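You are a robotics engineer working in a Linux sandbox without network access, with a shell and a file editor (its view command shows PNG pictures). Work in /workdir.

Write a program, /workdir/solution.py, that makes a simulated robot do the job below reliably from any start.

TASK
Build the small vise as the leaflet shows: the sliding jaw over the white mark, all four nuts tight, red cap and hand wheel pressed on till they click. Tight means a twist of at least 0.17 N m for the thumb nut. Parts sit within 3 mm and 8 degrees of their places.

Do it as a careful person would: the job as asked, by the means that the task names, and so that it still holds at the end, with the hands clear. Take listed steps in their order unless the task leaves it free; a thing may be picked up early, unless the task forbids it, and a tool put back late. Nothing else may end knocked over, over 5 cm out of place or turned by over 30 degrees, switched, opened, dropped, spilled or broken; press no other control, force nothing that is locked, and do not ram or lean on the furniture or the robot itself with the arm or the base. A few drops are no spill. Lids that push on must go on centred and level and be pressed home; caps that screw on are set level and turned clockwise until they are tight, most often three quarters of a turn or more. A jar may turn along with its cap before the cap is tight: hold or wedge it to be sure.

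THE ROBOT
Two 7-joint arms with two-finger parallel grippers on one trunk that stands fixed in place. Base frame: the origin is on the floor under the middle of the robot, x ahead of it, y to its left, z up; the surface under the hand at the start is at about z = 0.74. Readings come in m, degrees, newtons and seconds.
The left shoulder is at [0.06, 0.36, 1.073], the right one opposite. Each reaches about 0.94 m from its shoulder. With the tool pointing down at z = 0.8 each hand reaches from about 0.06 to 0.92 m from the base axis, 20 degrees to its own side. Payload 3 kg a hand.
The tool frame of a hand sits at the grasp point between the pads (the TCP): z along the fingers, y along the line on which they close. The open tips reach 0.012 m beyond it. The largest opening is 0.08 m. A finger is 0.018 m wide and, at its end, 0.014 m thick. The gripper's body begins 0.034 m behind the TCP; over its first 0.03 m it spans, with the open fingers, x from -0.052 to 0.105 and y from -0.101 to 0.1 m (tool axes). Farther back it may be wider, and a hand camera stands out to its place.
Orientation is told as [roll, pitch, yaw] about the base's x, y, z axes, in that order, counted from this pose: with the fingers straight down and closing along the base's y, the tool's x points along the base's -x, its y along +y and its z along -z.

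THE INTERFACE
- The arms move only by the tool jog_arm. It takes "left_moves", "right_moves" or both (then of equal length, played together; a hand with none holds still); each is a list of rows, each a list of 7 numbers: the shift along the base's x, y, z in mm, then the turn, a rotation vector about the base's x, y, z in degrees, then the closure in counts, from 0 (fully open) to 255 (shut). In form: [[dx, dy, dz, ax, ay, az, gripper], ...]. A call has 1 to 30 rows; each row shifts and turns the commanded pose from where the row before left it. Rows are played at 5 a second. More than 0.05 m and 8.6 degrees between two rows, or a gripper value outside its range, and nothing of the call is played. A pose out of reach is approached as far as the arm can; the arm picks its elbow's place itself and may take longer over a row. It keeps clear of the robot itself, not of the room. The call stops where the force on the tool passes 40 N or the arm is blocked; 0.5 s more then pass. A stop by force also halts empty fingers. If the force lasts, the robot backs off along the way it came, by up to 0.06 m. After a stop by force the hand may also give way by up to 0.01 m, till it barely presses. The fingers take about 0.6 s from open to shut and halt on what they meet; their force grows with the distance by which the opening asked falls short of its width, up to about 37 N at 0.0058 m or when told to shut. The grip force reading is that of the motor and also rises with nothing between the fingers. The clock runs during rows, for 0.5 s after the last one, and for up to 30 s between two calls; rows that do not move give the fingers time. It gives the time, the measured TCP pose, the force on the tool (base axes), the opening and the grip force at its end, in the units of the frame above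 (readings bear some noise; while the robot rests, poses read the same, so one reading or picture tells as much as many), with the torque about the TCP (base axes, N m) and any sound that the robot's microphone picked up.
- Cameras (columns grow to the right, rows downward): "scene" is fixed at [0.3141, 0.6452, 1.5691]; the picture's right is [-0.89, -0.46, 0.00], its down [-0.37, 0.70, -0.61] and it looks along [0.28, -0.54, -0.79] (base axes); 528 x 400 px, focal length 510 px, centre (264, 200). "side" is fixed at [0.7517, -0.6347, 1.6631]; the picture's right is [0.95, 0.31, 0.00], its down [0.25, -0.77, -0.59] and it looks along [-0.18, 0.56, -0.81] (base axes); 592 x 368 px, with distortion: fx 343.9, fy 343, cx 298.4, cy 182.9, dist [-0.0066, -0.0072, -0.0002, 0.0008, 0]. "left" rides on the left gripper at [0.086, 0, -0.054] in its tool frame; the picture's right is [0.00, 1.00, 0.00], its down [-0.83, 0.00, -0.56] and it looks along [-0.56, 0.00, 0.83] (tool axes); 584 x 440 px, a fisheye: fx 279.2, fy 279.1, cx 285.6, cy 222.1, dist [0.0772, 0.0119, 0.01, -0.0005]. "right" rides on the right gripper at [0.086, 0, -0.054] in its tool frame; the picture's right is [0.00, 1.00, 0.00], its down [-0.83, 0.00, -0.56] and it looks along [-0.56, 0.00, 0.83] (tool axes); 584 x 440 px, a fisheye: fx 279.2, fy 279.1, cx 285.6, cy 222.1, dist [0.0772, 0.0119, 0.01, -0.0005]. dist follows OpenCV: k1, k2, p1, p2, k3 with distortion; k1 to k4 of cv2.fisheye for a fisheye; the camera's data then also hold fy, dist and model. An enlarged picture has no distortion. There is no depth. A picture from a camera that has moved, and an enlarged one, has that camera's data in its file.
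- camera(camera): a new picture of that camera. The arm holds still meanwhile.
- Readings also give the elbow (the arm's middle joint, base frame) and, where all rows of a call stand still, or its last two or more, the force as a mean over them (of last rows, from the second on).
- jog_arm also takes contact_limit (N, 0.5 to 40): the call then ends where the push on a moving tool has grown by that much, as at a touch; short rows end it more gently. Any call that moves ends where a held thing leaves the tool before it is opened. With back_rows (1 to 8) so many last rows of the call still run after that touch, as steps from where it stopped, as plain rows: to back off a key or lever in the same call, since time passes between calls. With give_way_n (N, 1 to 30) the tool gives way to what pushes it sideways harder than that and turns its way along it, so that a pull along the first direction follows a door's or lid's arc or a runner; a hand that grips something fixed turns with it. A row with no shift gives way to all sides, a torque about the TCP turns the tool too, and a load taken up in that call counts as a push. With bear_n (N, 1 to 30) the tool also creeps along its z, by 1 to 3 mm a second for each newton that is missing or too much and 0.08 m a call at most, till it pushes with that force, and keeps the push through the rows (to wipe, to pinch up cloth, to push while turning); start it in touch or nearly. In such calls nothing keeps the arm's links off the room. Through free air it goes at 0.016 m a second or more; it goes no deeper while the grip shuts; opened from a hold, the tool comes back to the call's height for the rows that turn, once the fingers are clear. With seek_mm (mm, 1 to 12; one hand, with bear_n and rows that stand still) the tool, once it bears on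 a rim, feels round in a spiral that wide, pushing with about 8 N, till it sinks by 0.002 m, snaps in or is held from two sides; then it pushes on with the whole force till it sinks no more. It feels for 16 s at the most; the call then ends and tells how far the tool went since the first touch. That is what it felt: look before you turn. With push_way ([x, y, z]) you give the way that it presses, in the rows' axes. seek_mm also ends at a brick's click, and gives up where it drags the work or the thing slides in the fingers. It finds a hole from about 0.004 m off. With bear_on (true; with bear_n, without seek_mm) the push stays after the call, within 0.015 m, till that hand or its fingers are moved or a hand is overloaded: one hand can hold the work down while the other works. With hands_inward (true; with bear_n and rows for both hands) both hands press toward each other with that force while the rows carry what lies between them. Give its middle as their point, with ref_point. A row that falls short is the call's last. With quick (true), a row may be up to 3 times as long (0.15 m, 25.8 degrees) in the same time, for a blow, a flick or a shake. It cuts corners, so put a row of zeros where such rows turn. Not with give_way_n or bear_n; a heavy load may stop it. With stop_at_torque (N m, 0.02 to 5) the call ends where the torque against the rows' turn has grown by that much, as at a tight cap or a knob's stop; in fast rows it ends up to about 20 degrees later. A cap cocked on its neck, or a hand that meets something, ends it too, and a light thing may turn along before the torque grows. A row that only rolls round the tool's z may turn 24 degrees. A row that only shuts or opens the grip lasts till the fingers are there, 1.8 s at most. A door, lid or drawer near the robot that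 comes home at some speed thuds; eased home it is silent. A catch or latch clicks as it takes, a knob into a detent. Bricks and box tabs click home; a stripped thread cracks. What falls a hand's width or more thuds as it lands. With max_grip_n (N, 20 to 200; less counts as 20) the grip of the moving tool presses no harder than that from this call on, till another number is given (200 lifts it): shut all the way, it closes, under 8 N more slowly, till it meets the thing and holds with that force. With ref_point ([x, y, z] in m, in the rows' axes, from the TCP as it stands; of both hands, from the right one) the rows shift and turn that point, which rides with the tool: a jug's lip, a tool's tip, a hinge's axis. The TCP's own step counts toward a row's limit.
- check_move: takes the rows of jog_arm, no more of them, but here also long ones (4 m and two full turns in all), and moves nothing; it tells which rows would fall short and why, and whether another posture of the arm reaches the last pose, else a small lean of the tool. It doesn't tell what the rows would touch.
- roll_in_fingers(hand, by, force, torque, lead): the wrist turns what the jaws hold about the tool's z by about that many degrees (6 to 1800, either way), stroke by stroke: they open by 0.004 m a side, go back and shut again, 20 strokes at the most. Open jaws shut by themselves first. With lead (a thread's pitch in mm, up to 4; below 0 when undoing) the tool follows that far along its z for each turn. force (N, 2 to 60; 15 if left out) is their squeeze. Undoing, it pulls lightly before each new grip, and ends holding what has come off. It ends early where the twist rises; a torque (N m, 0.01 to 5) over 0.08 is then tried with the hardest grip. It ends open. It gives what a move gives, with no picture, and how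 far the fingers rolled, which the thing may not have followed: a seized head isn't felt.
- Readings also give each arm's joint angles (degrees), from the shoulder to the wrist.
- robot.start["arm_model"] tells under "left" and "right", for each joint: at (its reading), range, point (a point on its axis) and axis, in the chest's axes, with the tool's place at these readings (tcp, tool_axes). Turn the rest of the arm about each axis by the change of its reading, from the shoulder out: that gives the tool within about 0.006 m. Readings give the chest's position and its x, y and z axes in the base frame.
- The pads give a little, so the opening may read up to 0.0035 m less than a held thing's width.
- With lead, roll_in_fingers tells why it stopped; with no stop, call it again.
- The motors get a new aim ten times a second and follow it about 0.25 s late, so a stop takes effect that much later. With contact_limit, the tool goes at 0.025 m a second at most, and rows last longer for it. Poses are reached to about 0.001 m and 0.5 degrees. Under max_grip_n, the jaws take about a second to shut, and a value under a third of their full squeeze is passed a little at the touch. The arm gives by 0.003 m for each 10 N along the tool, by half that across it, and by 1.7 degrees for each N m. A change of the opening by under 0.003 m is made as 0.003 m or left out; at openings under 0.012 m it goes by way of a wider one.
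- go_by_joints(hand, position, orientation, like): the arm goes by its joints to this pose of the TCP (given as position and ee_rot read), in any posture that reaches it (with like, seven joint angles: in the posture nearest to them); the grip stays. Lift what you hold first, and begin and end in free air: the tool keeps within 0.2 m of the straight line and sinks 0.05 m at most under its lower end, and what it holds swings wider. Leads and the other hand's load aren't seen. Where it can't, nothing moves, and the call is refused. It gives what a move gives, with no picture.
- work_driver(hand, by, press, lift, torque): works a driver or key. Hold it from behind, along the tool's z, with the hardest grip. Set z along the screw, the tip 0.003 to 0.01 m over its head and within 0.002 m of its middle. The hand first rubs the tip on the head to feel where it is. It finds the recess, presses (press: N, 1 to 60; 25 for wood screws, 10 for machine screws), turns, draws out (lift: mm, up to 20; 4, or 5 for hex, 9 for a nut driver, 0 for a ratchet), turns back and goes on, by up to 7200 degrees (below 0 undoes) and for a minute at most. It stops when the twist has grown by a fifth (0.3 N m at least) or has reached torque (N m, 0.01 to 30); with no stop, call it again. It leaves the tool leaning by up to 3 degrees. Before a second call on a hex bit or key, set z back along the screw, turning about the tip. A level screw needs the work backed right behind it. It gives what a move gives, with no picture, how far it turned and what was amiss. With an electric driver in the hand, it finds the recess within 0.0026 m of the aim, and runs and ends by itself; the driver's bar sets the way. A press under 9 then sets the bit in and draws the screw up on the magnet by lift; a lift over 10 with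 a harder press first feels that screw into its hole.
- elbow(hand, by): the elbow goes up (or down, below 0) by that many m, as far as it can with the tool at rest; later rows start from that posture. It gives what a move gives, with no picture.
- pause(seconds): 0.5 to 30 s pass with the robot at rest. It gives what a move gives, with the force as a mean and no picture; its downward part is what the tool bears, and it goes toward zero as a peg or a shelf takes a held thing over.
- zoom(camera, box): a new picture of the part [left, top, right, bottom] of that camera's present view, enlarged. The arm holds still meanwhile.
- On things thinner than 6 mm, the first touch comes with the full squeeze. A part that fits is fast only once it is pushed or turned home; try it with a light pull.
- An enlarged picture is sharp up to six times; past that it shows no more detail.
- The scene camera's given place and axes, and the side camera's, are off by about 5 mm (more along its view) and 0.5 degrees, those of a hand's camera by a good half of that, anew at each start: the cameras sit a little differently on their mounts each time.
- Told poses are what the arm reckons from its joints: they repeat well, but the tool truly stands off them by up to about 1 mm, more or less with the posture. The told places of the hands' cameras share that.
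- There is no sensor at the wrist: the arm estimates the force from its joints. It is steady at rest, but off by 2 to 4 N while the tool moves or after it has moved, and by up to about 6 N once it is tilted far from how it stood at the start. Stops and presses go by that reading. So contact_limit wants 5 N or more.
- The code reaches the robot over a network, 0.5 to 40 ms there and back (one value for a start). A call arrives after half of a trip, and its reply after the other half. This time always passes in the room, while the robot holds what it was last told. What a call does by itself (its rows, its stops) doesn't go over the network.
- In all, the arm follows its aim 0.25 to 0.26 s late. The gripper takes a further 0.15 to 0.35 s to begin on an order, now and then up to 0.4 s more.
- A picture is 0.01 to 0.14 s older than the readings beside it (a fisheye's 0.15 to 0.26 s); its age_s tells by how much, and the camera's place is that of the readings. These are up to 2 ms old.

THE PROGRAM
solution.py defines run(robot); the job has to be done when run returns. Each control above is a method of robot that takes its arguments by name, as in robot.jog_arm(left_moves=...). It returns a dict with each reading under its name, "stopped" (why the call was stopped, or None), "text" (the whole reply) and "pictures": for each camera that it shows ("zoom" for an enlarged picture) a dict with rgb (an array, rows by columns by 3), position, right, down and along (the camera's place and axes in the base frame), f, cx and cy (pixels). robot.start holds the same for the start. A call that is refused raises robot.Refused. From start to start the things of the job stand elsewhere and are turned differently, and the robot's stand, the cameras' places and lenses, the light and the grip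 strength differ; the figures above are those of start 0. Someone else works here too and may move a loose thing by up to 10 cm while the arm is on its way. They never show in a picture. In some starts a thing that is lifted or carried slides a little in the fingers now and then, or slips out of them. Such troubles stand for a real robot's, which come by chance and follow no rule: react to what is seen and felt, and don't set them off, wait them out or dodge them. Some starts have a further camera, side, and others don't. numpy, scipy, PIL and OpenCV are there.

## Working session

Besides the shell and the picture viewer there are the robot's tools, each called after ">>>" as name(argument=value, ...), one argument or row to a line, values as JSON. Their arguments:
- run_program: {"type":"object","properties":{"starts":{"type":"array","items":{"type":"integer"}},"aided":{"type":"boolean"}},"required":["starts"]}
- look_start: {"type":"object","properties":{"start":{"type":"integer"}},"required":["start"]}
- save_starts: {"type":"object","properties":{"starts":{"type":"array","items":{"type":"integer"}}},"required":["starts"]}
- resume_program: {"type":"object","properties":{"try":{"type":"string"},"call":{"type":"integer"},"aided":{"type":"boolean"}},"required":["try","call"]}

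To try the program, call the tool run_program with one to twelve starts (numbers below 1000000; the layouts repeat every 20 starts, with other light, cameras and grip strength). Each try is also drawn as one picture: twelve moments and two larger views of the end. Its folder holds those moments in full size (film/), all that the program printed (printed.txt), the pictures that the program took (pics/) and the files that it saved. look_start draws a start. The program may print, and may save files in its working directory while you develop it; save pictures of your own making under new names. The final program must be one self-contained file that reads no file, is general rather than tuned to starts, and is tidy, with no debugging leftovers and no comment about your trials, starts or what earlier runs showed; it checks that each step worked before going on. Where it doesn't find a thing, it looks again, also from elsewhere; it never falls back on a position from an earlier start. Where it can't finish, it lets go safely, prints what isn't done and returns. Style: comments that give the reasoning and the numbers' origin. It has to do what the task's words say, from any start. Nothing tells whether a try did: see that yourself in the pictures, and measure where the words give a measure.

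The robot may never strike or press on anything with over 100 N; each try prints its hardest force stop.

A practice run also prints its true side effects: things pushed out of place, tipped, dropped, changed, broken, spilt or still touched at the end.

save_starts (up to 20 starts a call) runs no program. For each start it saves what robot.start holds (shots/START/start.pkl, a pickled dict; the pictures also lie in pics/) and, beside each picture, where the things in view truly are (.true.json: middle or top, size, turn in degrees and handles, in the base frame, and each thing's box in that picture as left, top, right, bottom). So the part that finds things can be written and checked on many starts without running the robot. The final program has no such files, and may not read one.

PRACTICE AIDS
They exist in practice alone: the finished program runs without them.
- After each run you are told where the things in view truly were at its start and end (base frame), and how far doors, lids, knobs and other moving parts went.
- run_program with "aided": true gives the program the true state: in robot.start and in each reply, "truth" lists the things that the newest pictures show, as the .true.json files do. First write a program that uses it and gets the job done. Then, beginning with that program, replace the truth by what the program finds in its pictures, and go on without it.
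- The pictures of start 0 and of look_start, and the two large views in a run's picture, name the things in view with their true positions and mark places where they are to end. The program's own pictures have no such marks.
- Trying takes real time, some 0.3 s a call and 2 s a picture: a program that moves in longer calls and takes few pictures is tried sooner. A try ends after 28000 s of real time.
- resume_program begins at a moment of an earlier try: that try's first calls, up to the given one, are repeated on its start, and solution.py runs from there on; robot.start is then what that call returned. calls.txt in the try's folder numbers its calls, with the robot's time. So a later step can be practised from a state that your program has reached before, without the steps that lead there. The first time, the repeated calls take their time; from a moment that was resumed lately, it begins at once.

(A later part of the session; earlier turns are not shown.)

```bash
cd /workdir; cat src/60*.py
```

```text
# ---------------------------------------------------------------------------------------------
# Planning: which hand takes a part how, and whether it has to be put down and taken anew.
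# ---------------------------------------------------------------------------------------------

SPREAD = 5.0         # the fingers come and go at least this much wider than the part
HOVER = 70.0         # so far beyond the tool, a thing is in the middle of the hand camera's view
PITCHES = np.arange(-180, 180, 10)


@dataclass(eq=False)
class Pinch:
    """A way to hold a part, in its own frame. The hand may pitch about the line on which the fingers close."""
    centre: tuple                # where the middle of the pads goes
    across: np.ndarray
    width: float
    backs: tuple                 # by how much they may stay behind that; the deepest grip is the safest
    fitting: float = -1          # up to which pitch the part can be fitted so
    above: tuple = (0, 0, 1)     # where the hand is at pitch 0
    costs: tuple = (0, 0)        # for the two ways round


def jaw_pinches(back, front):
    """One finger goes into the T-slot. The other pinches are for setting a fallen jaw up."""
    return [Pinch(((back + front - 8) / 2, 0, 21), X, front - 8 - back, (0, 6), 30),
            Pinch(((back + front) / 2, 0, 12), X, front - back, (6, 14, 22)),
            Pinch((2, 0, 15), Z, 30, (0, 8, 16), above=(1, 0, 0))]


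PINCHES = {
    BED: [Pinch((0, y, 29), Y, 20, (0,), 20) for y in (-32, 32)],
    # The spindle is best held at its balance point, with its collar in view.
    SPINDLE: [Pinch((0, 0, z), X, 12, (0,), 20, (0, 1, 0), (3 + abs(z + 55) / 10, abs(z + 55) / 10)) for z in (-38, -55, -75, -95)],
    FIXED_JAW: jaw_pinches(-16, 26),
    SLIDING_JAW: jaw_pinches(-22, 28),
    KEEP: [Pinch((0, 0, 10.5), X, 32, (0, 3, 8), 30), Pinch((0, 0, 7), Z, 14, (0, 8), above=(1, 0, 0))],
    SADDLE: [Pinch((0, 0, 53), turn(a * Z) @ X, 12, (0,), 20) for a in range(0, 180, 45)] +
            [Pinch((0, 0, 26), Y, 43, (0, 6)), Pinch((0, 0, 28), X, 26, (0, 6))],
    # A face sinks into its slot, so it is held by its top: across its thickness, or by its ends beside the cap.
    FACE: [Pinch((6, 0, 24), X, 12, (0, -5), 0), Pinch((5, 0, 24), Y, 56, (0, -5), 0, costs=(2, 2)),
           Pinch((7.7, 0, 12), Y, 46, (3, 6, 9)), Pinch((1, 0, 12), Y, 56, (3, 6, 9))],
    NUT: [Pinch((0, 0, 10), X, 24, (0.6, 3, 6), 0, costs=(0,)), Pinch((0, 0, 5), X, 24, (1, 4, 7), costs=(0,)),
          Pinch((0, 0, 7.5), Z, 15, (3,), above=(0, 1, 0), costs=(0,))],
    CAP: [Pinch((0, 0, 6.5), X, 22, (5, 6.5), 0, costs=(0,)), Pinch((0, 0, 9), X, 22, (5, 8), costs=(0,)),
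          Pinch((0, 0, 7), Z, 14, (3,), above=(0, 1, 0), costs=(0,))],
    WHEEL: [Pinch((0, 0, 19), X, 53, (-3, 3), 20, (0, 1, 0))],
}


class Holds:
    """All holds of a kind, as arrays over its pinches' variants and PITCHES: the tool's pose in the part's
    frame, the width, the cost (infinite if the hand doesn't fit), and whether the part can be fitted so."""

    def __init__(self, kind):
        rows = []
        for pinch in PINCHES[kind]:
            for side, cost in zip((1, -1), pinch.costs):
                y, z = side * pinch.across, -np.array(pinch.above, float)
                for back in pinch.backs:
                    tools = np.array([frame(np.c_[np.cross(y, z), y, z] @ turn(pitch * Y), pinch.centre) @ shift(z=-3 - back)
                                      for pitch in PITCHES])
                    rows.append((tools, np.full(len(tools), pinch.width), np.abs(PITCHES) <= pinch.fitting,
                                 cost + abs(back - pinch.backs[0]) / 3 + self._cost(kind.shape, tools, pinch.width)))
        self.tools, self.widths, self.fitting, self.costs = map(np.array, zip(*rows))

    @staticmethod
    def _cost(shape, tools, width):
        """Little contact with the pads costs; the rest of the hand has to stay clear of the part."""
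        pads = [grid(np.arange(-8, 9, 2), [k * (width / 2 - 1)], np.arange(-5, 12, 2)) for k in (-1, 1)]
        contact = np.min([np.sum(shape.distance(place_each(tools, pad)) < 0, 1) for pad in pads], 0)
        clear = hand_shape(width + 2).distance(place_each(inv(tools), shape.skin)).min(1) > 0
        return np.where(clear & (contact >= 5), 12 / (contact + 1), np.inf)


holds_of = lru_cache(maxsize=None)(Holds)


@dataclass(eq=False)
class Step:
    """One part of the leaflet's order, and where it goes in its host."""
    kind: Kind
    host: Kind
    pose: np.ndarray
    depth: float                 # from the first possible touch to its seat
    short: float = 0.0           # the hand lets go, or begins to turn, so far before the seat
    spread: float = SPREAD
    way: tuple = (0, 0, -1)      # in the host's frame
    rise: float = 0.0            # from so much higher the host can be seen past the part

    def target(self, scene, back=0.0):
        """Where the part goes, and the way it goes there, in the base frame."""
        host = self.host_in(scene).pose
        way = host[:3, :3] @ self.way
        return moved(host @ self.pose, -back * way), way

    def host_in(self, scene):
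        return next(thing for thing in scene.bed + scene.built if thing.kind is self.host)


LYING = np.c_[Y, Z, X]           # a round part's axis along the bed
STEPS = [
    Step(SPINDLE, BED, frame(LYING, (83.6, 0, SEAT + 6)), 16, spread=2.5),     # the channel just takes the fingers
    Step(FIXED_JAW, BED, shift(-STUD_X, 0, WAYS), 37),
    Step(KEEP, BED, shift(STUD_X, 0, WAYS), 21),
    *[Step(NUT, BED, shift(x, y, WAYS + thick), 7, 5.7)
      for x, thick in ((-STUD_X, 30), (STUD_X, 14)) for y in (-STUD_Y, STUD_Y)],
    Step(SADDLE, BED, shift(MARK, 0, 15.7), 26),
    Step(SLIDING_JAW, SADDLE, frame(turn(180 * Z), (0, 0, WAYS - 15.7)), 40),
    Step(CAP, SADDLE, shift(0, 0, WAYS + 30 - 15.7), 10),
    Step(FACE, FIXED_JAW, shift(18.7, 0, 6), 24, 11),                          # it drops the rest by itself
    Step(FACE, SLIDING_JAW, shift(20.7, 0, 6), 24, 11),
    Step(WHEEL, BED, frame(LYING, (119.8, 0, SEAT + 6)), 11.5, way=(-1, 0, 0), rise=55),
]


@dataclass(eq=False)
class Move:
    """A part is taken with the tool at pick and let go with the tool at put: in its seat, or to be taken anew."""
    cost: float
    arm: Arm
    hold: np.ndarray
    width: float
    pick: np.ndarray
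    put: np.ndarray
    final: bool
    thing: Thing = None


class Planner:
    def __init__(self, scene, arms):
        self.scene, self.arms = scene, arms
        self.avoided, self.barred = [], []                             # tool poses that failed; places an arm didn't reach

    def effort(self, arm, tools):
        """What speaks against these poses of an arm's tool: its lean, a stretched or crossed arm, a turned wrist."""
        wrists, planes = arm.wrist(tools)
        radii = arm.radius(tools[..., :3, 3])
        costs = (np.degrees(np.arccos(np.clip(-tools[..., 2, 2], -1, 1))) / 25 + np.maximum(radii - 740, 0) / 30
                 + np.maximum(-arm.sign * planes - 45, 0) / 8 + np.abs(wrists + 20) / 150)
        for tool in self.avoided:
            costs += 3 * (np.abs((tools - tool) * (50, 50, 50, 1)).max((-1, -2)) < 10)
        for who, at in self.barred:
            costs[(who is arm) & (norm(tools[..., :2, 3] - at[:2], axis=-1) < 50)] = np.inf
        return np.where(radii < 950, costs, np.inf)

    def crowding(self, opening, tools, without, least):
        """What it costs that things are near the hand; infinite with less room than least."""
        room, cloth = self.scene.room(hand_shape(opening), tools, without, least + 0.1)
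        costs = np.where(room > least, np.maximum(10 - cloth, 0) / 8, np.inf)
        # The ground's height is well known, so the tips may come near it: the room is judged a little higher.
        if (room > least).any():
            costs[room > least] += 0.6 * (5 - self.scene.room(hand_shape(opening), moved(tools[room > least], 3.5 * Z), without)[0])
        return costs

    def table(self, kind, pose, usable, without=(), step=None, margin=0.0):
        """For each arm and hold, the cost of having the part at pose, and the tool's pose for that.
        With a step, it is fitted there. margin is reach to spare."""
        holds = holds_of(kind)
        tools = pose @ np.array(kind.twins) @ holds.tools[:, :, None]
        usable = (usable & np.isfinite(holds.costs))[..., None] & (tools[..., 2, 2] < -0.47)    # leaning 62 degrees at most
        crowding = np.full(usable.shape, np.inf)
        for width in np.unique(holds.widths[usable.any(2)]):
            these = usable & (holds.widths == width)[..., None]
            crowding[these] = self.crowding(width + (step.spread if step else SPREAD), tools[these], without, 0 if step else 0.6)
        if step and kind is NUT:
            crowding[:] = crowding.max(2, keepdims=True)              # the hand turns all round there
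        costs = np.array([crowding + self.effort(arm, tools) for arm in self.arms])
        for arm, cost in zip(self.arms, costs):
            lifted = 60 * Z if step is None else step.rise * Z - (step.depth + 14) * step.target(self.scene)[1]
            outward = margin * unit((pose[:3, 3] - arm.shoulder) * (1, 1, 0))
            for poses in (moved(tools, outward), tools @ shift(z=-HOVER), moved(tools, lifted)):
                if np.isfinite(cost).any():
                    cost[np.isfinite(cost)] += arm.strain(poses[np.isfinite(cost)]) / 80
        variants, pitches = np.indices(holds.costs.shape)
        return costs.min(3), tools[variants, pitches, costs.argmin(3)]

    def fitting(self, step, without=(), margin=0.0):
        return self.table(step.kind, step.target(self.scene, step.short)[0], holds_of(step.kind).fitting, without, step, margin)

    def spots(self, thing):
        """A few free places to put the part down: away from the edge, in easy reach of both hands if possible."""
        scene, chart = self.scene, self.scene.chart
        points = grid(np.arange(330, 800, 20), np.arange(-500, 500, 20), [TABLE])
        for point in points:
            point[2] = scene.level(point)
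        inland = cv2.erode(np.uint8(chart.top & (scene.heights == 0)), np.ones((31, 31)))
        free = np.where(chart.at(inland, points) > 0.9, 90.0, 0)
        for other in scene.solids(thing) + scene.leaflet:
            if other in scene.boards:                                  # well on a board or well beside it
                outside = np.abs(unplace(other.pose, points)[:, :2]) - other.shape.corners.max(0)[:2]
                free = np.minimum(free, np.abs(outside.max(1)) + 25)
            else:
                free = np.minimum(free, other.distance(points + 15 * Z))
        radii = np.array([arm.radius(points) for arm in self.arms])
        costs = (norm(points - thing.middle, axis=1) / 200 + np.maximum(np.abs(radii - 540) - 100, 0).sum(0) / 50
                 + np.maximum(thing.shape.radius + 70 - free, 0) / 15)
        costs[free < min(thing.shape.radius + 25, 85)] = np.inf
        chosen = []
        while len(chosen) < 3 and np.isfinite(costs.min()):
            chosen.append(points[costs.argmin()])
            costs[norm(points - chosen[-1], axis=1) < 110] = np.inf
        return chosen

    def plan(self, things, step):
        """The first of the fewest moves that bring one of the things to its seat; None if there are none."""
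        kind, holds = step.kind, holds_of(step.kind)

        def cheapest(picks, puts, final):
            costs = picks[0] + puts[0] + holds.costs
            k = np.unravel_index(costs.argmin(), costs.shape)
            return Move(costs[k], self.arms[k[0]], holds.tools[k[1:]], holds.widths[k[1:]], picks[1][k], puts[1][k], final)

        def tilted(table):
            """A part may be let go up to 20 degrees off its rest; it falls into it."""
            costs = np.array([np.roll(table[0], k, 2) + k * k for k in range(-2, 3)])
            tools = np.array([np.roll(table[1], k, 2) for k in range(-2, 3)])
            return costs.min(0), tools[(costs.argmin(0), *np.indices(costs.shape[1:]))]

        @lru_cache(maxsize=None)
        def rests(thing):
            poses = [kind.resting(up, yaw, at) for at in self.spots(thing) for up in kind.ups
                     for yaw in range(0, 360, 360 if kind.twins is SPINS and abs(up[2]) == 1 else 45)]
            return [(pose, -(pose @ np.array(kind.twins) @ holds.tools[:, :, None])[..., 2, 2].min(2),
                     lru_cache(maxsize=None)(lambda pose=pose: self.table(kind, pose, True, [thing]))) for pose in poses]

        def first_move(thing, picks, more):
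            if more == 0:
                return cheapest(picks, fittings[thing], True)
            moves, taken = [], np.isfinite(picks[0] + holds.costs).any(0)
            for _, downward, table in rests(thing):
                # The tables take long, so rests are passed over for which the hand would have to lie flat.
                if (downward[taken] > 0.4).any() and (more > 1 or (downward[holds.fitting] > 0.5).any()):
                    move = cheapest(picks, tilted(table()), False)
                    if np.isfinite(move.cost):
                        move.cost += first_move(thing, table(), more - 1).cost
                    moves.append(move)
                    if sum(np.isfinite(move.cost) for move in moves) > 3 - more:
                        break
            return min(moves, key=lambda move: move.cost, default=Move(np.inf, *[None] * 6))

        fittings = {thing: self.fitting(step, [thing]) for thing in things}
        for more in range(4):
            if more < 2:
                picks = {thing: self.table(kind, thing.pose, holds.fitting | (more > 0), [thing]) for thing in things}
            moves = [replace(first_move(thing, picks[thing], more), thing=thing) for thing in things
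                     if np.isfinite(fittings[thing][0]).any()]
            if any(np.isfinite(move.cost) for move in moves):
                return min(moves, key=lambda move: move.cost)
        return None

    def grab(self, thing):
        """A move that brings a cramped part into the open, held wherever the fingers have room; else None."""
        skin, rows = place(thing.pose, thing.shape.surface(2)), []
        square = heading(min(thing.pose[:3, :3].T, key=lambda axis: abs(axis[2])))
        for yaw, pitch in grid(square + np.arange(0, 360, 15), (0, -25, 25)):
            tool = tool_down(thing.middle, yaw) @ frame(turn(pitch * Y))
            points = unplace(tool, skin)
            for x, z in grid(np.linspace(-0.9, 0.9, 9) * thing.shape.radius, np.arange(points[:, 2].min() - 7, 6, 3)):
                local = points - (x, 0, z)
                between = local[(np.abs(local[:, 0]) < 10.5) & (local[:, 2] < 12)]
                padded = between[(np.abs(between[:, 0]) < 7.5) & (np.abs(between[:, 2] - 2.5) < 7.5)]
                if len(padded) < 5 or between[:, 2].min() < -30:
                    continue
                # The pads have to meet it first, at places that lie about opposite each other.
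                low, high = between[:, 1].min(), between[:, 1].max()
                a, b = padded[padded[:, 1] < low + 0.5, ::2], padded[padded[:, 1] > high - 0.5, ::2]
                if len(a) and len(b) and 8 < high - low < OPEN - SPREAD:
                    skew = norm(np.maximum(np.maximum(a.min(0) - b.max(0), b.min(0) - a.max(0)), 0)) / (high - low)
                    if skew < 0.5:
                        rows.append((8 * skew + (abs(x) + abs(z)) / 5, np.ceil(high - low), tool @ shift(x, (low + high) / 2, z)))
        costs, widths, tools = map(np.array, zip(*rows))
        for width in np.unique(widths):
            costs[widths == width] += self.crowding(width + SPREAD, tools[widths == width], [thing], 0.6)
        moves = [Move(cost, arm, inv(thing.pose) @ tool, width, tool, None, False, thing) for arm in self.arms
                 for cost, width, tool in zip(costs + self.effort(arm, tools), widths, tools) if np.isfinite(cost)]
        spots = self.spots(thing)
        for move in sorted(moves, key=lambda move: move.cost)[:100]:
            for at in spots:
                move.put = moved(move.pick, at - np.r_[thing.middle[:2], skin[:, 2].min()])
                if np.isfinite(move.arm.strain([move.pick, move.pick @ shift(z=-HOVER), move.put])).all():
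                    return move
        return None

    def viewpoint(self, arm, thing, yaw, views):
        """A pose over the part, about at that yaw, from which it shows well and otherwise than in the views so far."""
        outward = unit((thing.middle - arm.shoulder) * (1, 1, 0))
        tries = grid((0, -60, 60, -120), np.arange(-180, 180, 30), (0, 50))
        tools = np.array([tool_down(thing.middle + by * outward + (HOVER + 10 + up) * Z, yaw + a) for by, a, up in tries])
        costs = np.abs(tries) @ (1 / 40, 1 / 180, 1 / 40) + self.effort(arm, tools) + arm.strain(tools) / 80
        costs[self.scene.room(hand_shape(OPEN), tools, (), 15)[0] < 15] = np.inf
        skin, near = thing.skin()[::10], [other for other in self.scene.solids(thing) if other.distance(thing.middle[None]) < 80]
        for k in np.flatnonzero(np.isfinite(costs)):
            eye = place(tools[k], arm.camera[:3, 3])
            hidden = [other.shape.hides(unplace(other.pose, skin), unplace(other.pose, eye), -1.0) for other in near]
            costs[k] += 5 * np.mean(np.any([*hidden, hand_shape(OPEN, False).hides(unplace(tools[k], skin), arm.camera[:3, 3], 0)], 0))
            costs[k] += max(25 - angle(eye - thing.middle, Z), 0) / 5   # from straight above, its sides don't show
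            costs[k] += sum(max(40 - angle(eye - thing.middle, view.eye - thing.middle), 0) / 5 for view in views)
        return tools[costs.argmin()] if np.isfinite(costs.min()) else None

    def handovers(self, pose, steps):
        """With the bed at pose, how many parts would have to change hands; infinite if one couldn't be fitted."""
        scene, count = copy(self.scene), 0
        scene.bed, scene.built, scene.loose = [Thing(BED.shape, pose, BED)], [], []
        for step in STEPS:
            scene.built.append(Thing(step.kind.shape, step.target(scene)[0], step.kind))
        parts = scene.built
        for step in steps[::-1]:                                       # the wheel is the hardest to get at
            scene.built = parts[:STEPS.index(step)]
            able = np.isfinite(Planner(scene, self.arms).fitting(step, margin=20)[0]).any((1, 2))
            if not able.any():
                return np.inf
            reached = [[arm.radius(thing.middle) < 780 for arm in self.arms] for thing in self.scene.loose if thing.kind is step.kind]
            count += np.mean([not (able & arms).any() for arms in reached] or [0]) * (5 if step.kind is SPINDLE else 1)
        return count

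    def drag(self, steps):
        """The move that slides the bed to where all parts can be fitted; None if it best stays where it is."""
        scene, bed, holds = self.scene, self.scene.bed[0], holds_of(BED)
        best, least = None, self.handovers(bed.pose, steps)
        picks = self.table(BED, bed.pose, holds.fitting, [bed])
        # Held by a wall, the bed turns only while it slides, by about a degree in 4 mm.
        ways = [way for way in grid(*[np.arange(-250, 251, 25)] * 2, np.arange(-45, 46, 15)) if 4 * abs(way[2]) < norm(way[:2])]
        for effort, x, y, yaw in sorted((1 + norm(way[:2]) / 100 + abs(way[2]) / 20, *way) for way in ways):
            if effort >= least:
                break
            poses = np.array([moved(bed.pose @ frame(turn(s * yaw * Z)), (s * x, s * y, 0)) for s in np.linspace(0, 1, 9)])
            room, cloth = scene.room(BED.shape, moved(poses, 12 * Z), [bed, *scene.built], 12)
            if (room[1:] < min(room[0], 12) - 0.5).any() or cloth.min() < min(cloth[0], 0) or not (
                    scene.chart.at(scene.chart.top, place(poses[-1], 1.3 * BED.shape.corners)) > 0.9).all():
                continue
            puts = self.table(BED, poses[-1], holds.fitting, [bed, *scene.built])
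            costs = picks[0] + puts[0] + holds.costs
            costs[np.abs([arm.wrist(a)[0] - arm.wrist(b)[0] for arm, a, b in zip(self.arms, picks[1], puts[1])]) > 120] = np.inf
            k = np.unravel_index(costs.argmin(), costs.shape)
            total = effort + self.handovers(poses[-1], steps) if np.isfinite(costs[k]) else np.inf
            if total < least:
                best, least = Move(total, self.arms[k[0]], holds.tools[k[1:]], 20, picks[1][k], puts[1][k], False, bed), total
        return best
```

```bash
cd /workdir; cat src/70*.py
```

```text
# ---------------------------------------------------------------------------------------------
# The job.
# ---------------------------------------------------------------------------------------------

# Places from which a hand's camera overlooks its half of the table; at the first one it is out of the way.
LOOKOUTS = np.array([(420, 520, 1100), (420, 150, 1080), (640, 330, 1060)])
TOUCH = 8.0          # N; the force reading wanders by up to 4 N while the arm moves
TIGHT = 0.25         # N m; half as much again as the task asks, since the reading is an estimate


class Trouble(Exception):
    """Something is not as expected. The hands are then freed, and the table is looked over anew."""


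def demand(condition, trouble):
    if not condition:
        raise Trouble(trouble)


class Job:
    def __init__(self, robot):
        self.scene, self.arms = Scene(), [Arm(robot, "left"), Arm(robot, "right")]
        self.planner = Planner(self.scene, self.arms)
        self.move = None                                               # the one whose part is in a hand
        self.fresh = False                                             # whether the scene is up to date

    # --- getting about ---

    def route(self, arm, start, goal, move=None):
        """Goals that lead up, round the shoulder and down again, on the lowest way that is clear."""
        shapes = [(hand_shape(round(arm.opening if move is None else move.width)), np.eye(4))]
        shapes += [(move.thing.shape, inv(move.hold))] if move else []
        # Things may have been moved since they were seen; none is higher than the saddle on its board (82).
        floor = TABLE + (90 if norm((goal - start)[:2, 3]) > 60 else 20)
        best, widest = [goal], -np.inf
        for height, inset in sorted(grid(np.arange(0, 280, 35), (0, 100)), key=sum):
            ends = [moved(pose, max(floor + height - min(place(pose @ inner, shape.tips)[:, 2].min() for shape, inner in shapes), 0) * Z)
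                    for pose in (start, goal)]
            way = [ends[0], *arm.arc(*[arm.drawn_in(pose, inset) for pose in ends]), ends[1]]
            poses = np.array(arm.path(way[0], way[1:]))
            clear = min(np.min(self.scene.room(shape, poses @ inner, [move and move.thing], 20)) for shape, inner in shapes)
            clear -= 20 * np.isinf(arm.strain(poses)).any()
            if clear > widest + 1:
                best, widest = way + [goal], clear
            if clear >= 15:
                break
        log('  route', arm.side, round(float(widest), 1), height, inset) if widest < 15 else 0  #DEBUG
        return best

    def travel(self, arm, goal):
        for other in self.arms:
            if other is not arm:
                self.park(other)
        demand(arm.go(*self.route(arm, arm.aim, goal, self.move)), "the arm was stopped on its way")

    def park(self, arm):
        goal = tool_down(LOOKOUTS[0] * (1, arm.sign, 1), 0)
        if norm(goal - arm.pose) > 5:
            arm.go(*(self.route(arm, arm.aim, goal) if self.scene.chart else [goal]))
        if arm.twisted and norm(goal - arm.pose) < 20:
            arm.untwist()

    # --- looking ---

    def survey(self):
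        """Finds everything anew, in pictures from three places over each half of the table."""
        for arm in self.arms:
            self.park(arm)
        views = []
        for arm in self.arms:
            arm.grip(OPEN)
            if arm.camera is CAMERA:
                arm.calibrate()
            for at in LOOKOUTS:
                arm.go(tool_down(at * (1, arm.sign, 1), 0))
                views += arm.overlook()
            arm.go(tool_down(LOOKOUTS[0] * (1, arm.sign, 1), 0))
        self.scene.update(views)
        debug_survey(self, views)  #DEBUG
        demand(self.scene.bed, "the bed is not in sight")

    def inspect(self, arm, thing):
        """Takes a close look at a loose part before it is gripped."""
        kind, others = thing.kind, self.scene.solids(thing)
        view = arm.look(place(thing.pose, thing.shape.corners)[:, None] + 14 * sphere(8))
        pose, share = fit(thing.shape, thing.pose, [view], others, 3, (2, 2, 1.5, 4, 4, 6))
        share += 0.03                                                  # what was seen before counts for a little
        usual = angle(thing.pose[:3, :3] @ kind.ups[0], Z) < 10
        for stage in range(3):
            if stage < 2 - usual or share < 1.2 * kind.enough:
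                pose, share = max((pose, share), locate(kind, thing.middle, [view], others, stage, (10, 10, 4)), key=second)
        debug_inspect(self, arm, view, thing, pose, share)  #DEBUG
        demand(share > kind.enough, "it is no longer where it was seen")
        # One picture tells little about distance; the ground that the part rests on tells the rest.
        rest = settled(kind, pose, self.scene.level(place(pose, thing.shape.middle)))
        if rest is not None:
            pose, _ = fit(thing.shape, rest, [view], others, 3, (4, 4, 0.3, 0.3, 0.3, 5))
        log('   settled', rest is not None, ps(pose))  #DEBUG
        thing.pose = unspun(kind, pose)

    def follow_vise(self, view, others):
        """Brings the vise's pose up to date; it is loose on the table. Tells whether it showed."""
        vise, now = self.scene.vise(), self.scene.bed[0].pose
        flat = frame(turn(yaw_of(now) * Z), (*now[:2, 3], TABLE))
        guesses = search(vise, [flat @ frame(turn(a * Z)) for a in range(-4, 5, 2)], [view],
                         grid(*[np.arange(-12, 13, 2)] * 2, [0]), 2, 2)
        found = [fit(vise, guess, [view], others, 3, (4, 4, 1, 0.3, 0.3, 2)) for guess in [flat, *guesses]]
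        pose, share = found[0] if found[0][1] > 0.85 * max(map(second, found)) else max(found, key=second)
        log('   vise', ps(inv(now) @ pose), [round(f[1], 2) for f in found], 'z', round(pose[2, 3], 1))  #DEBUG
        if share > 0.3:
            self.scene.move_vise(pose)
        return share > 0.3

    def sight(self, move, step):
        """Measures in one picture how the part lies in the hand and where its seat is. Tells whether the vise showed."""
        arm, thing, scene = move.arm, move.thing, self.scene
        seat = step.target(scene)[0]
        view = arm.look(np.r_[place(arm.aim @ inv(move.hold), thing.shape.corners), place(seat, thing.shape.corners),
                              place(seat, thing.shape.middle + grid((-45, 45), (-45, 45), [0]))])
        demand(arm.gap > move.width - 5, "it has slipped from the fingers")
        # Between flat pads a part can only slide along them and turn about the line on which they close.
        thing.pose = arm.pose @ inv(move.hold)
        prior = thing.pose  #DEBUG
        firm = fit(thing.shape, thing.pose, [view], (), 2, (1.5, 0.5, 1, 1, 2, 1), arm.pose)
        slid = [fit(thing.shape, pose, [view], (), 3, (3, 0.5, 3, 1, 6, 1), arm.pose)
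                for pose in search(thing.shape, [arm.pose @ frame(turn(a * Y)) @ inv(move.hold) for a in range(-20, 21, 4)],
                                   [view], grid(np.arange(-8, 9), [0], np.arange(-3, 9)) @ arm.pose[:3, :3].T, 1.5, 3)]
        pose, share = firm if firm[1] > (0.6 if thing.kind is SPINDLE else 0.88) * max(map(second, slid)) else max(slid, key=second)
        log('   in hand', ps(inv(arm.pose) @ pose @ move.hold), round(firm[1], 2), [round(f[1], 2) for f in slid])  #DEBUG
        thing.pose, move.hold = pose, inv(pose) @ arm.pose
        shown, host = self.follow_vise(view, [thing]), step.host_in(scene)
        if host.kind is not BED:
            before = host.pose  #DEBUG
            host.pose, _ = fit(host.shape, host.pose, [view], scene.solids(host), 2.5, (2, 2, 0.4, 0.3, 0.3, 2))
            log('   host', ps(inv(before) @ host.pose), round(_, 2))  #DEBUG
        debug_shot(view, [(thing.shape, thing.pose, ()), (scene.vise(), scene.bed[0].pose, [thing])], 'sight', kind=thing.kind.name, prior=prior)  #DEBUG
        return shown

    def check(self, arm, thing, step):
        """Looks whether the part has come to rest in its seat; then it counts as built."""
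        scene = self.scene
        thing.pose = step.target(scene)[0]
        view = arm.look(place(thing.pose, thing.shape.corners)[:, None] + 30 * sphere(8))
        self.follow_vise(view, [thing])
        seat, way = step.target(scene)
        # Its host leaves it free along the way in, and the saddle along the spindle too.
        pivot = frame(swing(-Z, step.way), step.kind.shape.middle @ step.pose[:3, :3].T + step.pose[:3, 3])
        pivot, loose = step.host_in(scene).pose @ pivot, 1 + 3 * (step.kind is SADDLE)
        shifts = grid(np.arange(-loose, loose + 1), (-1, 0, 1), np.arange(-2, step.depth + 4)) @ pivot[:3, :3].T
        found = [fit(thing.shape, pose, [view], scene.solids(thing), 2, (loose, 1, 3, 2, 2, 3), pivot)
                 for pose in [seat, *search(thing.shape, [seat], [view], shifts, 1.5, 3)]]
        pose, share = found[0] if found[0][1] > 0.9 * max(map(second, found)) else max(found, key=second)
        off = place(pose, thing.shape.middle) - place(seat, thing.shape.middle)
        tilt = angle(pose[:3, 2], seat[:3, 2]) if step.kind.twins is SPINS else norm(turn_of(pose[:3, :3] @ seat[:3, :3].T))
        log('   check', off @ pivot[:3, :3], 'tilt', round(tilt, 1), [round(f[1], 2) for f in found])  #DEBUG
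        debug_shot(view, [(thing.shape, pose, scene.solids(thing)), (scene.vise(), scene.bed[0].pose, [thing])], 'check', kind=thing.kind.name, prior=seat)  #DEBUG
        thing.pose = pose
        demand(share > 0.25 and norm(off) < 2.2 and tilt < 5, "it does not sit in its place")
        thing.pose = frame(turn(yaw_of(pose[:3, :3] @ seat[:3, :3].T) * Z) @ seat[:3, :3], seat[:3, 3] + off - off @ way * way)
        scene.loose.remove(thing)
        scene.built.append(thing)

    # --- handling ---

    def take(self, move):
        """From over the part, goes in with the fingers as wide as there is room for, and grips it."""
        arm = move.arm
        openings = np.minimum(move.width + np.array([16, 12, 8, SPREAD]), OPEN)
        rooms = [self.scene.room(hand_shape(opening), move.pick[None], [move.thing], 2.5)[0][0] for opening in openings]
        self.travel(arm, move.pick @ shift(z=-HOVER))
        arm.grip(openings[np.argmax(rooms)])
        demand(arm.go(move.pick, step=6, contact_limit=TOUCH + 2), "the fingers met something")
        arm.rest()
        self.move = move
        arm.grip(0)
        arm.rest()
        st(arm, '  gripped')  #DEBUG
        demand(move.width - 4 < arm.gap < move.width + 2, "the fingers did not close on it")
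        missed = frame(None, unplace(move.pick, arm.pose[:3, 3]) * (1, 0, 1))      # the pads centre it across
        move.hold, move.put = move.hold @ missed, move.put @ missed

    def lift(self, move):
        demand(move.arm.go(moved(move.arm.aim, 25 * Z), step=6), "it did not come up")

    def let_go(self, spread):
        """Opens the fingers a little and draws them off, to where the camera has a good view."""
        move, self.move = self.move, None
        arm = move.arm
        move.thing.pose = arm.pose @ inv(move.hold)
        arm.grip(min(move.width + spread, OPEN))
        arm.go(arm.aim @ shift(z=-16), step=4)
        arm.go(arm.aim @ shift(z=16 - HOVER), step=20)
        arm.grip(OPEN)

    def set_down(self, move):
        """Puts the part down at move.put, to be taken anew."""
        arm, thing, kind = move.arm, move.thing, move.thing.kind
        put = move.put @ inv(move.hold)
        level = self.scene.level(place(put, thing.shape.middle))
        goal = moved(move.put, max(level + 0.5 - place(put, thing.shape.tips)[:, 2].min(), 0) * Z)
        self.travel(arm, moved(goal, 25 * Z))
        arm.go(goal, step=3, contact_limit=TOUCH)
        st(arm, '  set down')  #DEBUG
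        demand(arm.pose[2, 3] < goal[2, 3] + 6, "something lies where it was to be put down")
        self.let_go(12)
        rest = settled(kind, thing.pose, level, 25)
        thing.pose = unspun(kind, thing.pose if rest is None else rest)
        self.inspect(arm, thing)

    def install(self, move, step):
        """Lines the part up over its seat, twice, and eases it in."""
        arm, scene = move.arm, self.scene
        move.hold = inv(step.target(scene, step.short)[0]) @ move.put   # told from the twin that matches the seat

        def tool(back):
            return step.target(scene, back)[0] @ move.hold

        def advance():
            """Goes on till the part touches. Gives what is left of its way."""
            arm.go(tool(step.short - 3), step=2, contact_limit=TOUCH)
            arm.rest()
            st(arm, '  advanced', tool(step.short))  #DEBUG
            return (tool(step.short) - arm.pose)[:3, 3] @ step.target(scene)[1]

        self.travel(arm, moved(tool(step.depth + 12), step.rise * Z))
        demand(self.sight(move, step), "the vise is no longer where it was seen")
        for _ in range(3):
            demand(arm.go(tool(step.depth + 3), step=5, contact_limit=TOUCH + 2) if not step.rise else arm.go(
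                moved(tool(step.depth + 6), 5 * Z), tool(step.depth + 3), step=5, contact_limit=TOUCH + 2), "it met something over its seat")
            self.sight(move, step)
            arm.go(tool(step.depth + 1.5), step=1)
            arm.rest()
            st(arm, '  lined up', tool(step.depth + 1.5))  #DEBUG
            if advance() < 2.5:
                return
            arm.play([arm.aim] * 5, bear_n=TOUCH + 2, seek_mm=3, push_way=step.target(scene)[1].tolist())
            if advance() < max(2.5, (step.depth - step.short) / 3):
                return
            arm.go(moved(arm.aim, ((tool(step.depth + 3) - arm.aim)[:3, 3] @ step.target(scene)[1]) * step.target(scene)[1]), step=4)
        raise Trouble("it does not go in")

    def press(self, arm, way):
        """Presses in steps of 2 mm (about 6 N each) till the click is heard."""
        start, arm.heard = arm.aim, ""
        for _ in range(9):
            arm.go(moved(arm.aim, 2 * way), step=1)
            arm.wait()
            st(arm, '  press', start)  #DEBUG
            if arm.heard or abs(arm.force @ way) > 33:
                break
        clicked = "snap" in arm.heard or "click" in arm.heard
        arm.go(moved(arm.aim, (arm.pose - arm.aim)[:3, 3] @ way * way - abs(arm.force @ way) / 8 * way), step=2)
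        demand(clicked, "it did not click")

    def tighten(self, move, step):
        """Runs the nut down its M6 thread (pitch 1) till the robot feels the twist."""
        arm, left = move.arm, step.short
        seated = tool_down(place(step.target(self.scene)[0], (0, 0, 16.5)), yaw_of(move.put[:3, :3] @ DOWN))
        for _ in range(5):
            left -= arm.roll(by=1080, force=15, torque=TIGHT, lead=1.0 if left > 0 else 0) / 360
            tight = "twist" in arm.text
            st(arm, f'  rolled {left:.1f}', seated)  #DEBUG
            # The hand lags behind the lead and may be left at the end of its last joint.
            arm.go(moved(seated, max(left, 0) * Z * (not tight)), step=8.3)
            if tight:
                break
        demand(tight, "it does not get tight")
        # For a margin, the hardest grip goes on over more than one flute of the rim.
        arm.grip(0)
        arm.play([arm.aim @ frame(turn(a * Z)) for a in range(3, 70, 3)], stop_at_torque=1.5 * TIGHT)
        st(arm, '  twisted', seated)  #DEBUG

    # --- the steps ---

    def prepare(self, step):
        """Plans the next move, and plans it again on a close look at its part."""
        things = [thing for thing in self.scene.loose if thing.kind is step.kind]
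        demand(things, "it is not in sight")
        move = self.planner.plan(things, step)
        if move and move.arm.twisted:
            self.park(move.arm)
        for _ in range(3):
            demand(move, "no hand can take it and fit it")
            debug_move(move)  #DEBUG
            arm, hover = move.arm, move.pick @ shift(z=-HOVER)
            self.travel(arm, hover)
            arm.grip(OPEN)
            self.inspect(arm, move.thing)
            move = self.planner.plan([move.thing], step)
            if move and move.arm is arm and norm((move.pick @ shift(z=-HOVER) - hover)[:3] * (50, 50, 50, 1)) < 60:
                break
        demand(move, "no hand can take it and fit it")
        debug_move(move)  #DEBUG
        return move

    def build(self, step):
        """Brings one part to its seat, by way of other rests if need be."""
        for _ in range(4):
            move = self.prepare(step)
            try:
                self.take(move)
                self.lift(move)
                if not move.final:
                    self.set_down(move)
                    continue
                self.install(move, step)
                if step.kind is NUT:
                    self.tighten(move, step)
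                if step.kind in (CAP, WHEEL):
                    self.press(move.arm, step.target(self.scene)[1])
                self.let_go(step.spread + 5 * (step.kind is not SPINDLE))
                return self.check(move.arm, move.thing, step)
            except Trouble:
                self.planner.avoided += [move.pick, move.put]
                raise
        raise Trouble("it does not come to lie so that it can be fitted")

    def slide_bed(self, steps):
        """Drags the bed by a side wall till a hand can get at every seat."""
        for _ in range(3):
            move = self.planner.drag(steps)
            if move is None:
                return
            debug_move(move)  #DEBUG
            self.take(move)
            move.arm.go(move.put, step=8)
            st(move.arm, '  dragged', move.put)  #DEBUG
            move.thing = copy(move.thing)
            self.let_go(10)
            self.survey()

    def free_hands(self):
        """A part that is still held goes back to where it was taken from."""
        move = self.move
        if move:
            arm = move.arm
            if arm.gap > move.width - 5 and move.thing.kind is not BED and norm(arm.pose - move.pick) > 5:
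                if arm.go(*self.route(arm, arm.aim, moved(move.pick, 25 * Z), move), step=20):
                    arm.go(move.pick, step=3, contact_limit=TOUCH)
            self.let_go(8)
        for arm in self.arms:
            if arm.pose[2, 3] < TABLE + 80:
                arm.go(arm.aim @ shift(z=-40), step=8)
            self.park(arm)

    def finish(self):
        """Takes the steps in their order. After a trouble it looks anew and takes that step again."""
        troubles = 0
        while len(self.scene.built) < len(STEPS):
            step = STEPS[len(self.scene.built)]
            log('STEP', len(self.scene.built), step.kind.name, 'call', self.arms[0].robot.n, 'real', round(_tm.time() - self.arms[0].robot.t0), 'sim', round(self.arms[0].robot.time))  #DEBUG
            debug_state(self)  #DEBUG
            try:
                if not self.fresh:
                    self.survey()
                    self.slide_bed(STEPS[len(self.scene.built):])
                self.fresh = True
                self.build(step)
                troubles = 0
            except Trouble as trouble:
                print(f"{step.kind.name}: {trouble}")
                log('TROUBLE', step.kind.name, trouble, 'call', self.arms[0].robot.n)  #DEBUG
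                troubles, self.fresh = troubles + 1, False
                self.free_hands()
                if troubles == 3:
                    break
        self.free_hands()
        return STEPS[len(self.scene.built):]


def run(robot):
    robot = Spy(robot)  #DEBUG
    job = Job(robot)
    debug_begin(job)  #DEBUG
    left = job.finish()
    print("Not done: " + ", ".join(step.kind.name for step in left) if left else "The vise is built.")
    log('END', len(left), 'real', round(_tm.time() - robot.t0), 'sim', round(robot.time))  #DEBUG
```

```bash
cd /workdir; cat dev/debug.py dev/lib.py dev/c11.py dev/c13.py dev/data.py; cat tr.sh
```

```text
# ---- debug layer (never part of the final file) ----
import pickle as _pk, time as _tm
np.set_printoptions(precision=2,suppress=True,linewidth=200)
def log(*a):
    with open('log.txt','a') as f: f.write(' '.join(str(x) for x in a)+'\n')
def ps(T): return f"{T[:3,3]} r{turn_of(T[:3,:3])}"
def draw(view,items,name):
    im=view.rgb[:,:,::-1].copy()
    for (shape,pose,others),col in zip(items,[(0,0,255),(0,255,0),(255,0,255),(0,255,255)]*9):
        P,_=view.outline(shape,pose,others)
        for u in view.project(place(pose,P)): cv2.circle(im,(int(u[0]*16),int(u[1]*16)),14,col,-1,cv2.LINE_AA,4)
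    cv2.imwrite(name,im)
class Spy:
    def __init__(s,r):
        s.r=r; s.start=dict(r.start)
        if 'left' not in (s.start.get('pictures') or {}) or 'arm_model' not in s.start:
            o=_pk.load(open('/workdir/shots/0/start.pkl','rb')); s.start['pictures']=o['pictures']; s.start.setdefault('arm_model',o['arm_model'])
        s.t0=_tm.time(); s.Refused=r.Refused; s.n=0; s.truth=r.start.get('truth'); s.time=0
    def __getattr__(s,k):
        f=getattr(s.r,k)
        def call(**a):
            s.n+=1; rep=f(**a); s.time=rep.get('time',s.time)
            if rep.get('truth'): s.truth=rep['truth']
            odd=[l for l in rep.get('text','').split('\n') if not l.startswith(('time','left_','right_','chest','stops so far','left joints allow','right joints allow','every row')) and 'wrist_force' not in l[:40]]
            if odd and k!='zoom': log('   #',s.n,k,' | '.join(odd)[:400],rep.get('left_joint angles') if 'short' in str(odd) else '',rep.get('right_joint angles') if 'short' in str(odd) else '')
            return rep
        return call
_N=[0]
def st(a,tag,goal=None):
    log(tag,'n',a.robot.n,'pos',a.pose[:3,3],*(('off',a.pose[:3,3]-goal[:3,3],turn_of(a.pose[:3,:3]@goal[:3,:3].T)) if goal is not None else ()),'F',a.force,'T',a.torque,'gap',round(a.gap,1))
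def _pack(v): return dict(jpg=cv2.imencode('.jpg',v.rgb,[cv2.IMWRITE_JPEG_QUALITY,98,cv2.IMWRITE_JPEG_SAMPLING_FACTOR,cv2.IMWRITE_JPEG_SAMPLING_FACTOR_444])[1],f=v.f,cx=v.centre[0]+.5,cy=v.centre[1]+.5,pose=v.pose,tool=v.tool,gap=v.gap,grey=v.grey)
def _unpack(d): return View(dict(d,rgb=cv2.imdecode(d['jpg'],1)),d['pose'],d['tool'],d['gap'],d['grey'])
_JOB=[None]
def debug_shot(view,items,tag,**more):
    _N[0]+=1; _pk.dump(dict(_dump(_JOB[0]),view=_pack(view),poses=[i[1] for i in items],**more),open(f'd{_N[0]:03d}_{tag}.pkl','wb')); draw(view,items,f'd{_N[0]:03d}_{tag}.jpg'); log('     pic',_N[0])
def debug_move(m):
    log(' move',m.arm.side,m.thing.kind.name,'final' if m.final else 'REGRASP','cost',round(float(m.cost),1),'w',m.width,'hold',m.hold[:3,3],'pick',m.pick[:3,3],round(angle(m.pick[:3,2],-Z)),'put',m.put[:3,3],round(angle(m.put[:3,2],-Z)))
def debug_inspect(job,arm,view,thing,pose,share):
    log('   inspect',thing.kind.name,'moved',place(pose,thing.shape.middle)-thing.middle,'axis',round(angle(pose[:3,2],thing.pose[:3,2]),1),'up',round(angle(pose[:3,2],Z),1),'share',round(share,2))
    debug_shot(view,[(thing.shape,pose,job.scene.solids(thing))],'inspect',kind=thing.kind.name,prior=thing.pose)
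_KINDS=lambda:{k.name:k for k in PARTS+[BED,JAW_BOARD,FITTINGS_BOARD]}
def _dump(job):
    sc=job.scene
    return dict(top=sc.chart.top,heights=sc.heights,cams=[(a.camera,a.grey) for a in job.arms],start={k:v for k,v in job.arms[0].robot.start.items() if k not in('pictures','truth')},**{k:[(x.kind.name if x.kind else k,x.pose) for x in getattr(sc,k)] for k in('bed','built','loose','boards','cradles','leaflet')})
def debug_survey(job,views):
    log('SURVEY',' '.join(f"{x.kind.name}{np.round(x.middle).astype(int)}/{angle(x.pose[:3,2],Z):.0f}/{getattr(x,'share',(0,))[0]:.2f}" for x in job.scene.bed+job.scene.boards+job.scene.loose))
    _pk.dump(dict(_dump(job),views=[_pack(v) for v in views]),open(f'survey{job.arms[0].robot.n}.pkl','wb'))
def debug_state(job):
    if job.scene.chart: _pk.dump(_dump(job),open(f'state{job.arms[0].robot.n}.pkl','wb'))
def _restore(sc,d):
    K=_KINDS(); sc.chart=Chart.__new__(Chart); sc.chart.top=d['top']; sc.heights=d['heights']
    for k in('bed','built','loose','boards','cradles','leaflet'):
        setattr(sc,k,[Thing(K[n].shape,p,K[n]) if n in K else Thing(cradle_shape() if k=='cradles' else leaflet_shape(),p) for n,p in d.get(k,[])])
RESUME=None
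def debug_begin(job):
    _JOB[0]=job
    if RESUME:
        d=_pk.load(open(RESUME,'rb')); _restore(job.scene,d); job.fresh=True
        for a,(c,g) in zip(job.arms,d['cams']): a.camera,a.grey=c,g
import os,sys,glob,pickle
os.environ['OMP_NUM_THREADS']='1'
exec(open('/workdir/dev/core.py').read().replace('#DEBUG',''))
exec(open('/workdir/dev/debug.py').read())
def log(*a): print(*a)
KINDS=_KINDS()
def shots(pattern,kind=None):
    for f in sorted(glob.glob('/workdir/runs/'+pattern)):
        d=pickle.load(open(f,'rb'))
        if kind is None or d.get('kind')==kind:
            sc=Scene(); _restore(sc,d); yield f[14:-4],d,sc,_unpack(d['view'])
class FakeRobot:
    def __init__(s,d):
        s.start=dict(d['start']); s.start['pictures']=pickle.load(open('/workdir/shots/0/start.pkl','rb'))['pictures']; s.n=0
def job_of(d):
    job=Job(FakeRobot(d)); _restore(job.scene,d); return job
from data import *
import time
for s in map(int,sys.argv[1:]):
    sc,arms=scene_of(s); pl=Planner(sc,arms); t0=time.time(); out=[]
    h=pl.handovers(sc.bed[0].pose,STEPS); m=pl.drag(STEPS)
    if m:
        new=m.put@inv(m.hold); out.append(f"h{h:.1f} drag {m.arm.side[0]} {new[:2,3]-sc.bed[0].pose[:2,3]} {yaw_of(new@inv(sc.bed[0].pose)):.0f} c{m.cost:.1f}"); sc.move_vise(new)
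    else: out.append(f'h{h:.1f}')
    out.append(f'{time.time()-t0:.0f}s')
    for st in STEPS:
        txt=st.kind.name[:4]
        for k in range(5):
            t1=time.time(); m=pl.plan([x for x in sc.loose if x.kind is st.kind],st)
            if m is None:
                x=[x for x in sc.loose if x.kind is st.kind][0]; m=pl.grab(x)
                if m is None: txt+=' NONE'; break
                txt+=f' GRAB{m.arm.side[0]}{m.cost:.0f}w{m.width:.0f}[{time.time()-t1:.0f}s]'; x.pose=m.put@inv(m.hold); r=settled(x.kind,x.pose,sc.level(x.middle),50); x.pose=unspun(x.kind,x.pose if r is None else r); continue
            txt+=f" {m.arm.side[0]}{m.cost:.0f}"+(f"[{time.time()-t1:.0f}s]" if time.time()-t1>4 else '')
            if m.final: break
            p=m.put@inv(m.hold); p=unspun(st.kind,p)
            up=min(st.kind.ups,key=lambda u:min(angle((p@w)[:3,:3]@u,Z) for w in st.kind.twins)); w=min(st.kind.twins,key=lambda w:angle((p@w)[:3,:3]@up,Z)); p=p@w
            mid=place(p,st.kind.shape.middle); txt+=f"({angle(m.pick[:3,2],-Z):.0f}>{angle(m.put[:3,2],-Z):.0f} t{angle(p[:3,:3]@up,Z):.0f})"
            m.thing.pose=st.kind.resting(up,yaw_of(p[:3,:3]@swing(up,Z).T),np.r_[mid[:2],sc.level(mid)])
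        x=m.thing if m else [x for x in sc.loose if x.kind is st.kind][0]
        sc.loose.remove(x); x.pose=st.target(sc)[0]; sc.built.append(x); out.append(txt)
    print(s,f'{time.time()-t0:.0f}s',' | '.join(out),flush=True)
# random rests of every kind in the open: how many moves, any NONE?
from data import *
import time
rng=np.random.default_rng(int(sys.argv[1]))
for s in map(int,sys.argv[2:]):
    sc,arms=scene_of(s); pl=Planner(sc,arms)
    m=pl.drag(STEPS)
    if m: sc.move_vise(m.put@inv(m.hold))
    for st in STEPS:
        x=[x for x in sc.loose if x.kind is st.kind][0]; out=[]
        if STEPS.index(st) not in (4,5,6):
          for up in st.kind.ups:
            x.pose=unspun(x.kind,st.kind.resting(up,rng.uniform(0,360),pl.spots(x)[0])); txt=f'{np.round(up).astype(int)}'.replace(' ',''); t1=time.time()
            for k in range(5):
                m=pl.plan([x],st)
                if m is None: txt+=' NONE'; break
                txt+=f" {m.arm.side[0]}{m.cost:.0f}"
                if m.final: break
                p=m.put@inv(m.hold); r=settled(x.kind,p,sc.level(place(p,x.shape.middle)),25); x.pose=unspun(x.kind,p if r is None else r)
            out.append(txt+f' ({time.time()-t1:.0f}s)')
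          print(s,st.kind.name,' | '.join(out),flush=True)
        sc.loose.remove(x); x.pose=st.target(sc)[0]; sc.built.append(x)
import pickle,sys,os
sys.path.insert(0,'/workdir/dev')
from core import *
exec(open('/workdir/dev/debug.py').read())
def folder(s): return f'/workdir/runs/{16 if s<10 else 17:03d}_start{s}'
AB={'blue vise bed':'bed','vise spindle':'spindle','bronze saddle':'saddle','fixed jaw':'fixed jaw','sliding jaw':'sliding jaw','spindle keep':'keep','copper jaw face':'face','thumb nut':'nut','retaining cap':'cap','hand wheel':'wheel','fittings board':'fittings board','jaw board':'jaw board','vise leaflet':'leaflet','blue work t-shirt':'shirt','yellow polishing cloth':'cloth'}
def load(s,ks=(0,1,2)):
    d=pickle.load(open(folder(s)+'/survey.pkl','rb')); cams={}
    for side,c in zip(('left','right'),d['cal']):
        view=View(dict(rgb=c['rgb'],f=c['f'],cx=c['centre'][0]+.5,cy=c['centre'][1]+.5),CAMERA,None,c['gap'],None); lines=finger_edges(c['gap'])
        if c['share']<.6:
            fits=[fit(lines,p,[view],reach=2,slack=(4,4,4,.5,.5,.5),pivot=view.pose) for p in search(lines,[shift(*a) for a in grid(*[np.arange(-9,10,3.)]*3)],[view],grid(*[(-1,0,1)]*3),1.2,count=5)]
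            c['camera']=inv(max(fits,key=lambda f:f[1])[0])@CAMERA
        cams[side]=c['camera'],c['rgb'][-90:-20,100:-100].mean((0,1))
    views=[]
    for v in d['views']:
        if v['k'] in ks:
            w=View(v,v['tool']@cams[v['side']][0],v['tool'],v['gap'],cams[v['side']][1]); w.key=(v['side'],v['k']); views.append(w)
    truth=[]
    for t in d['truth'].values():
        c=1000*np.array(t['centre'])
        if t['name'] in AB and not any(AB[t['name']]==u['kind'] and norm(u['c']-c)<5 for u in truth): truth.append(dict(t,kind=AB[t['name']],c=c))
    return views,truth,d['start']
def true_pose(t):
    if 'yaw' not in t: return None
    k=t['kind']; c=t['c']; R=turn(t['yaw']*Z)
    if k=='spindle':
        h=turn((t['yaw']+90)*Z)@X; return frame(np.c_[np.cross(Z,h),Z,h],c)@shift(z=57.7)
    if t['tilt']>2: return None
    off={'bed':(0,0,39.5),'fixed jaw':(5,0,15),'sliding jaw':(3,0,15),'keep':(0,0,7),'saddle':(0,0,33),'face':(6,0,12),'nut':(0,0,7.5),'cap':(0,0,7),'fittings board':(0,0,8),'jaw board':(0,0,14.5)}.get(k)
    if off is None: return None
    return frame(R@turn(180*Z*(k=='sliding jaw')),c)@shift(*-np.array(off))
class FakeRobot:
    def __init__(s,start): s.start=dict(start,pictures=pickle.load(open('/workdir/shots/0/start.pkl','rb'))['pictures'])
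def scene_of(s):
    d=pickle.load(open(f'/workdir/pics/scene{s}.pkl','rb')); sc=Scene(); sc.chart=Chart.__new__(Chart); sc.chart.top=d['top']; sc.heights=d['heights']
    K={k.name:k for k in PARTS+[BED,JAW_BOARD,FITTINGS_BOARD]}
    for k in('bed','loose','boards','cradles','leaflet'):
        setattr(sc,k,[Thing(K[n].shape,p,K[n]) if n in K else Thing(cradle_shape() if k=='cradles' else leaflet_shape(),p) for n,p in d[k]])
    r=FakeRobot(d['start']); return sc,[Arm(r,'left'),Arm(r,'right')]
def plot(sc,box=(200,950,-620,620),k=1.):
    W,Hh=int((box[3]-box[2])*k),int((box[1]-box[0])*k); im=np.full((Hh,W,3),40,np.uint8)
    px=lambda p:np.int32(np.c_[(box[3]-p[...,1])*k,(box[1]-p[...,0])*k])
    g=grid(box[1]-np.arange(Hh)/k,box[3]-np.arange(W)/k,[0]); im[sc.chart.at(sc.chart.top,g).reshape(Hh,W)>.5]=(80,110,80)
    h=sc.chart.at(sc.heights,g).reshape(Hh,W); im[h>0]=np.uint8(np.c_[80+h[h>0],60+0*h[h>0],40+0*h[h>0]])
    col=dict(wood=(70,110,150),blue=(200,60,0),grey=(170,170,170),brass=(0,200,230),copper=(40,90,220),red=(0,0,255))
    for x in sc.leaflet: cv2.polylines(im,[px(place(x.pose,[(0,-210,0),(0,210,0),(0,210,297),(0,-210,297)]))],True,(255,255,255))
    for x in sc.boards+sc.bed+sc.built+sc.loose:
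        for pts in [grid(*b.T) for b in x.shape.boxes]+[np.vstack([r*sphere(1)*0+np.array([r*turn(a*Z)@X for a in range(0,360,30)])+(a,b,z) for z in e]) for a,b,r,*e in x.shape.rods]:
            hull=cv2.convexHull(px(place(x.pose,pts))); cv2.fillConvexPoly(im,hull,col[x.kind.material]); cv2.polylines(im,[hull],True,(0,0,0))
    return im
#!/bin/bash
# tr.sh run before : lines before each trouble
grep -v "the force on the tool changed\|^     pic\|settled" runs/$1/log.txt | grep -B${2:-8} "^TROUBLE" | cut -c1-${3:-230}
```

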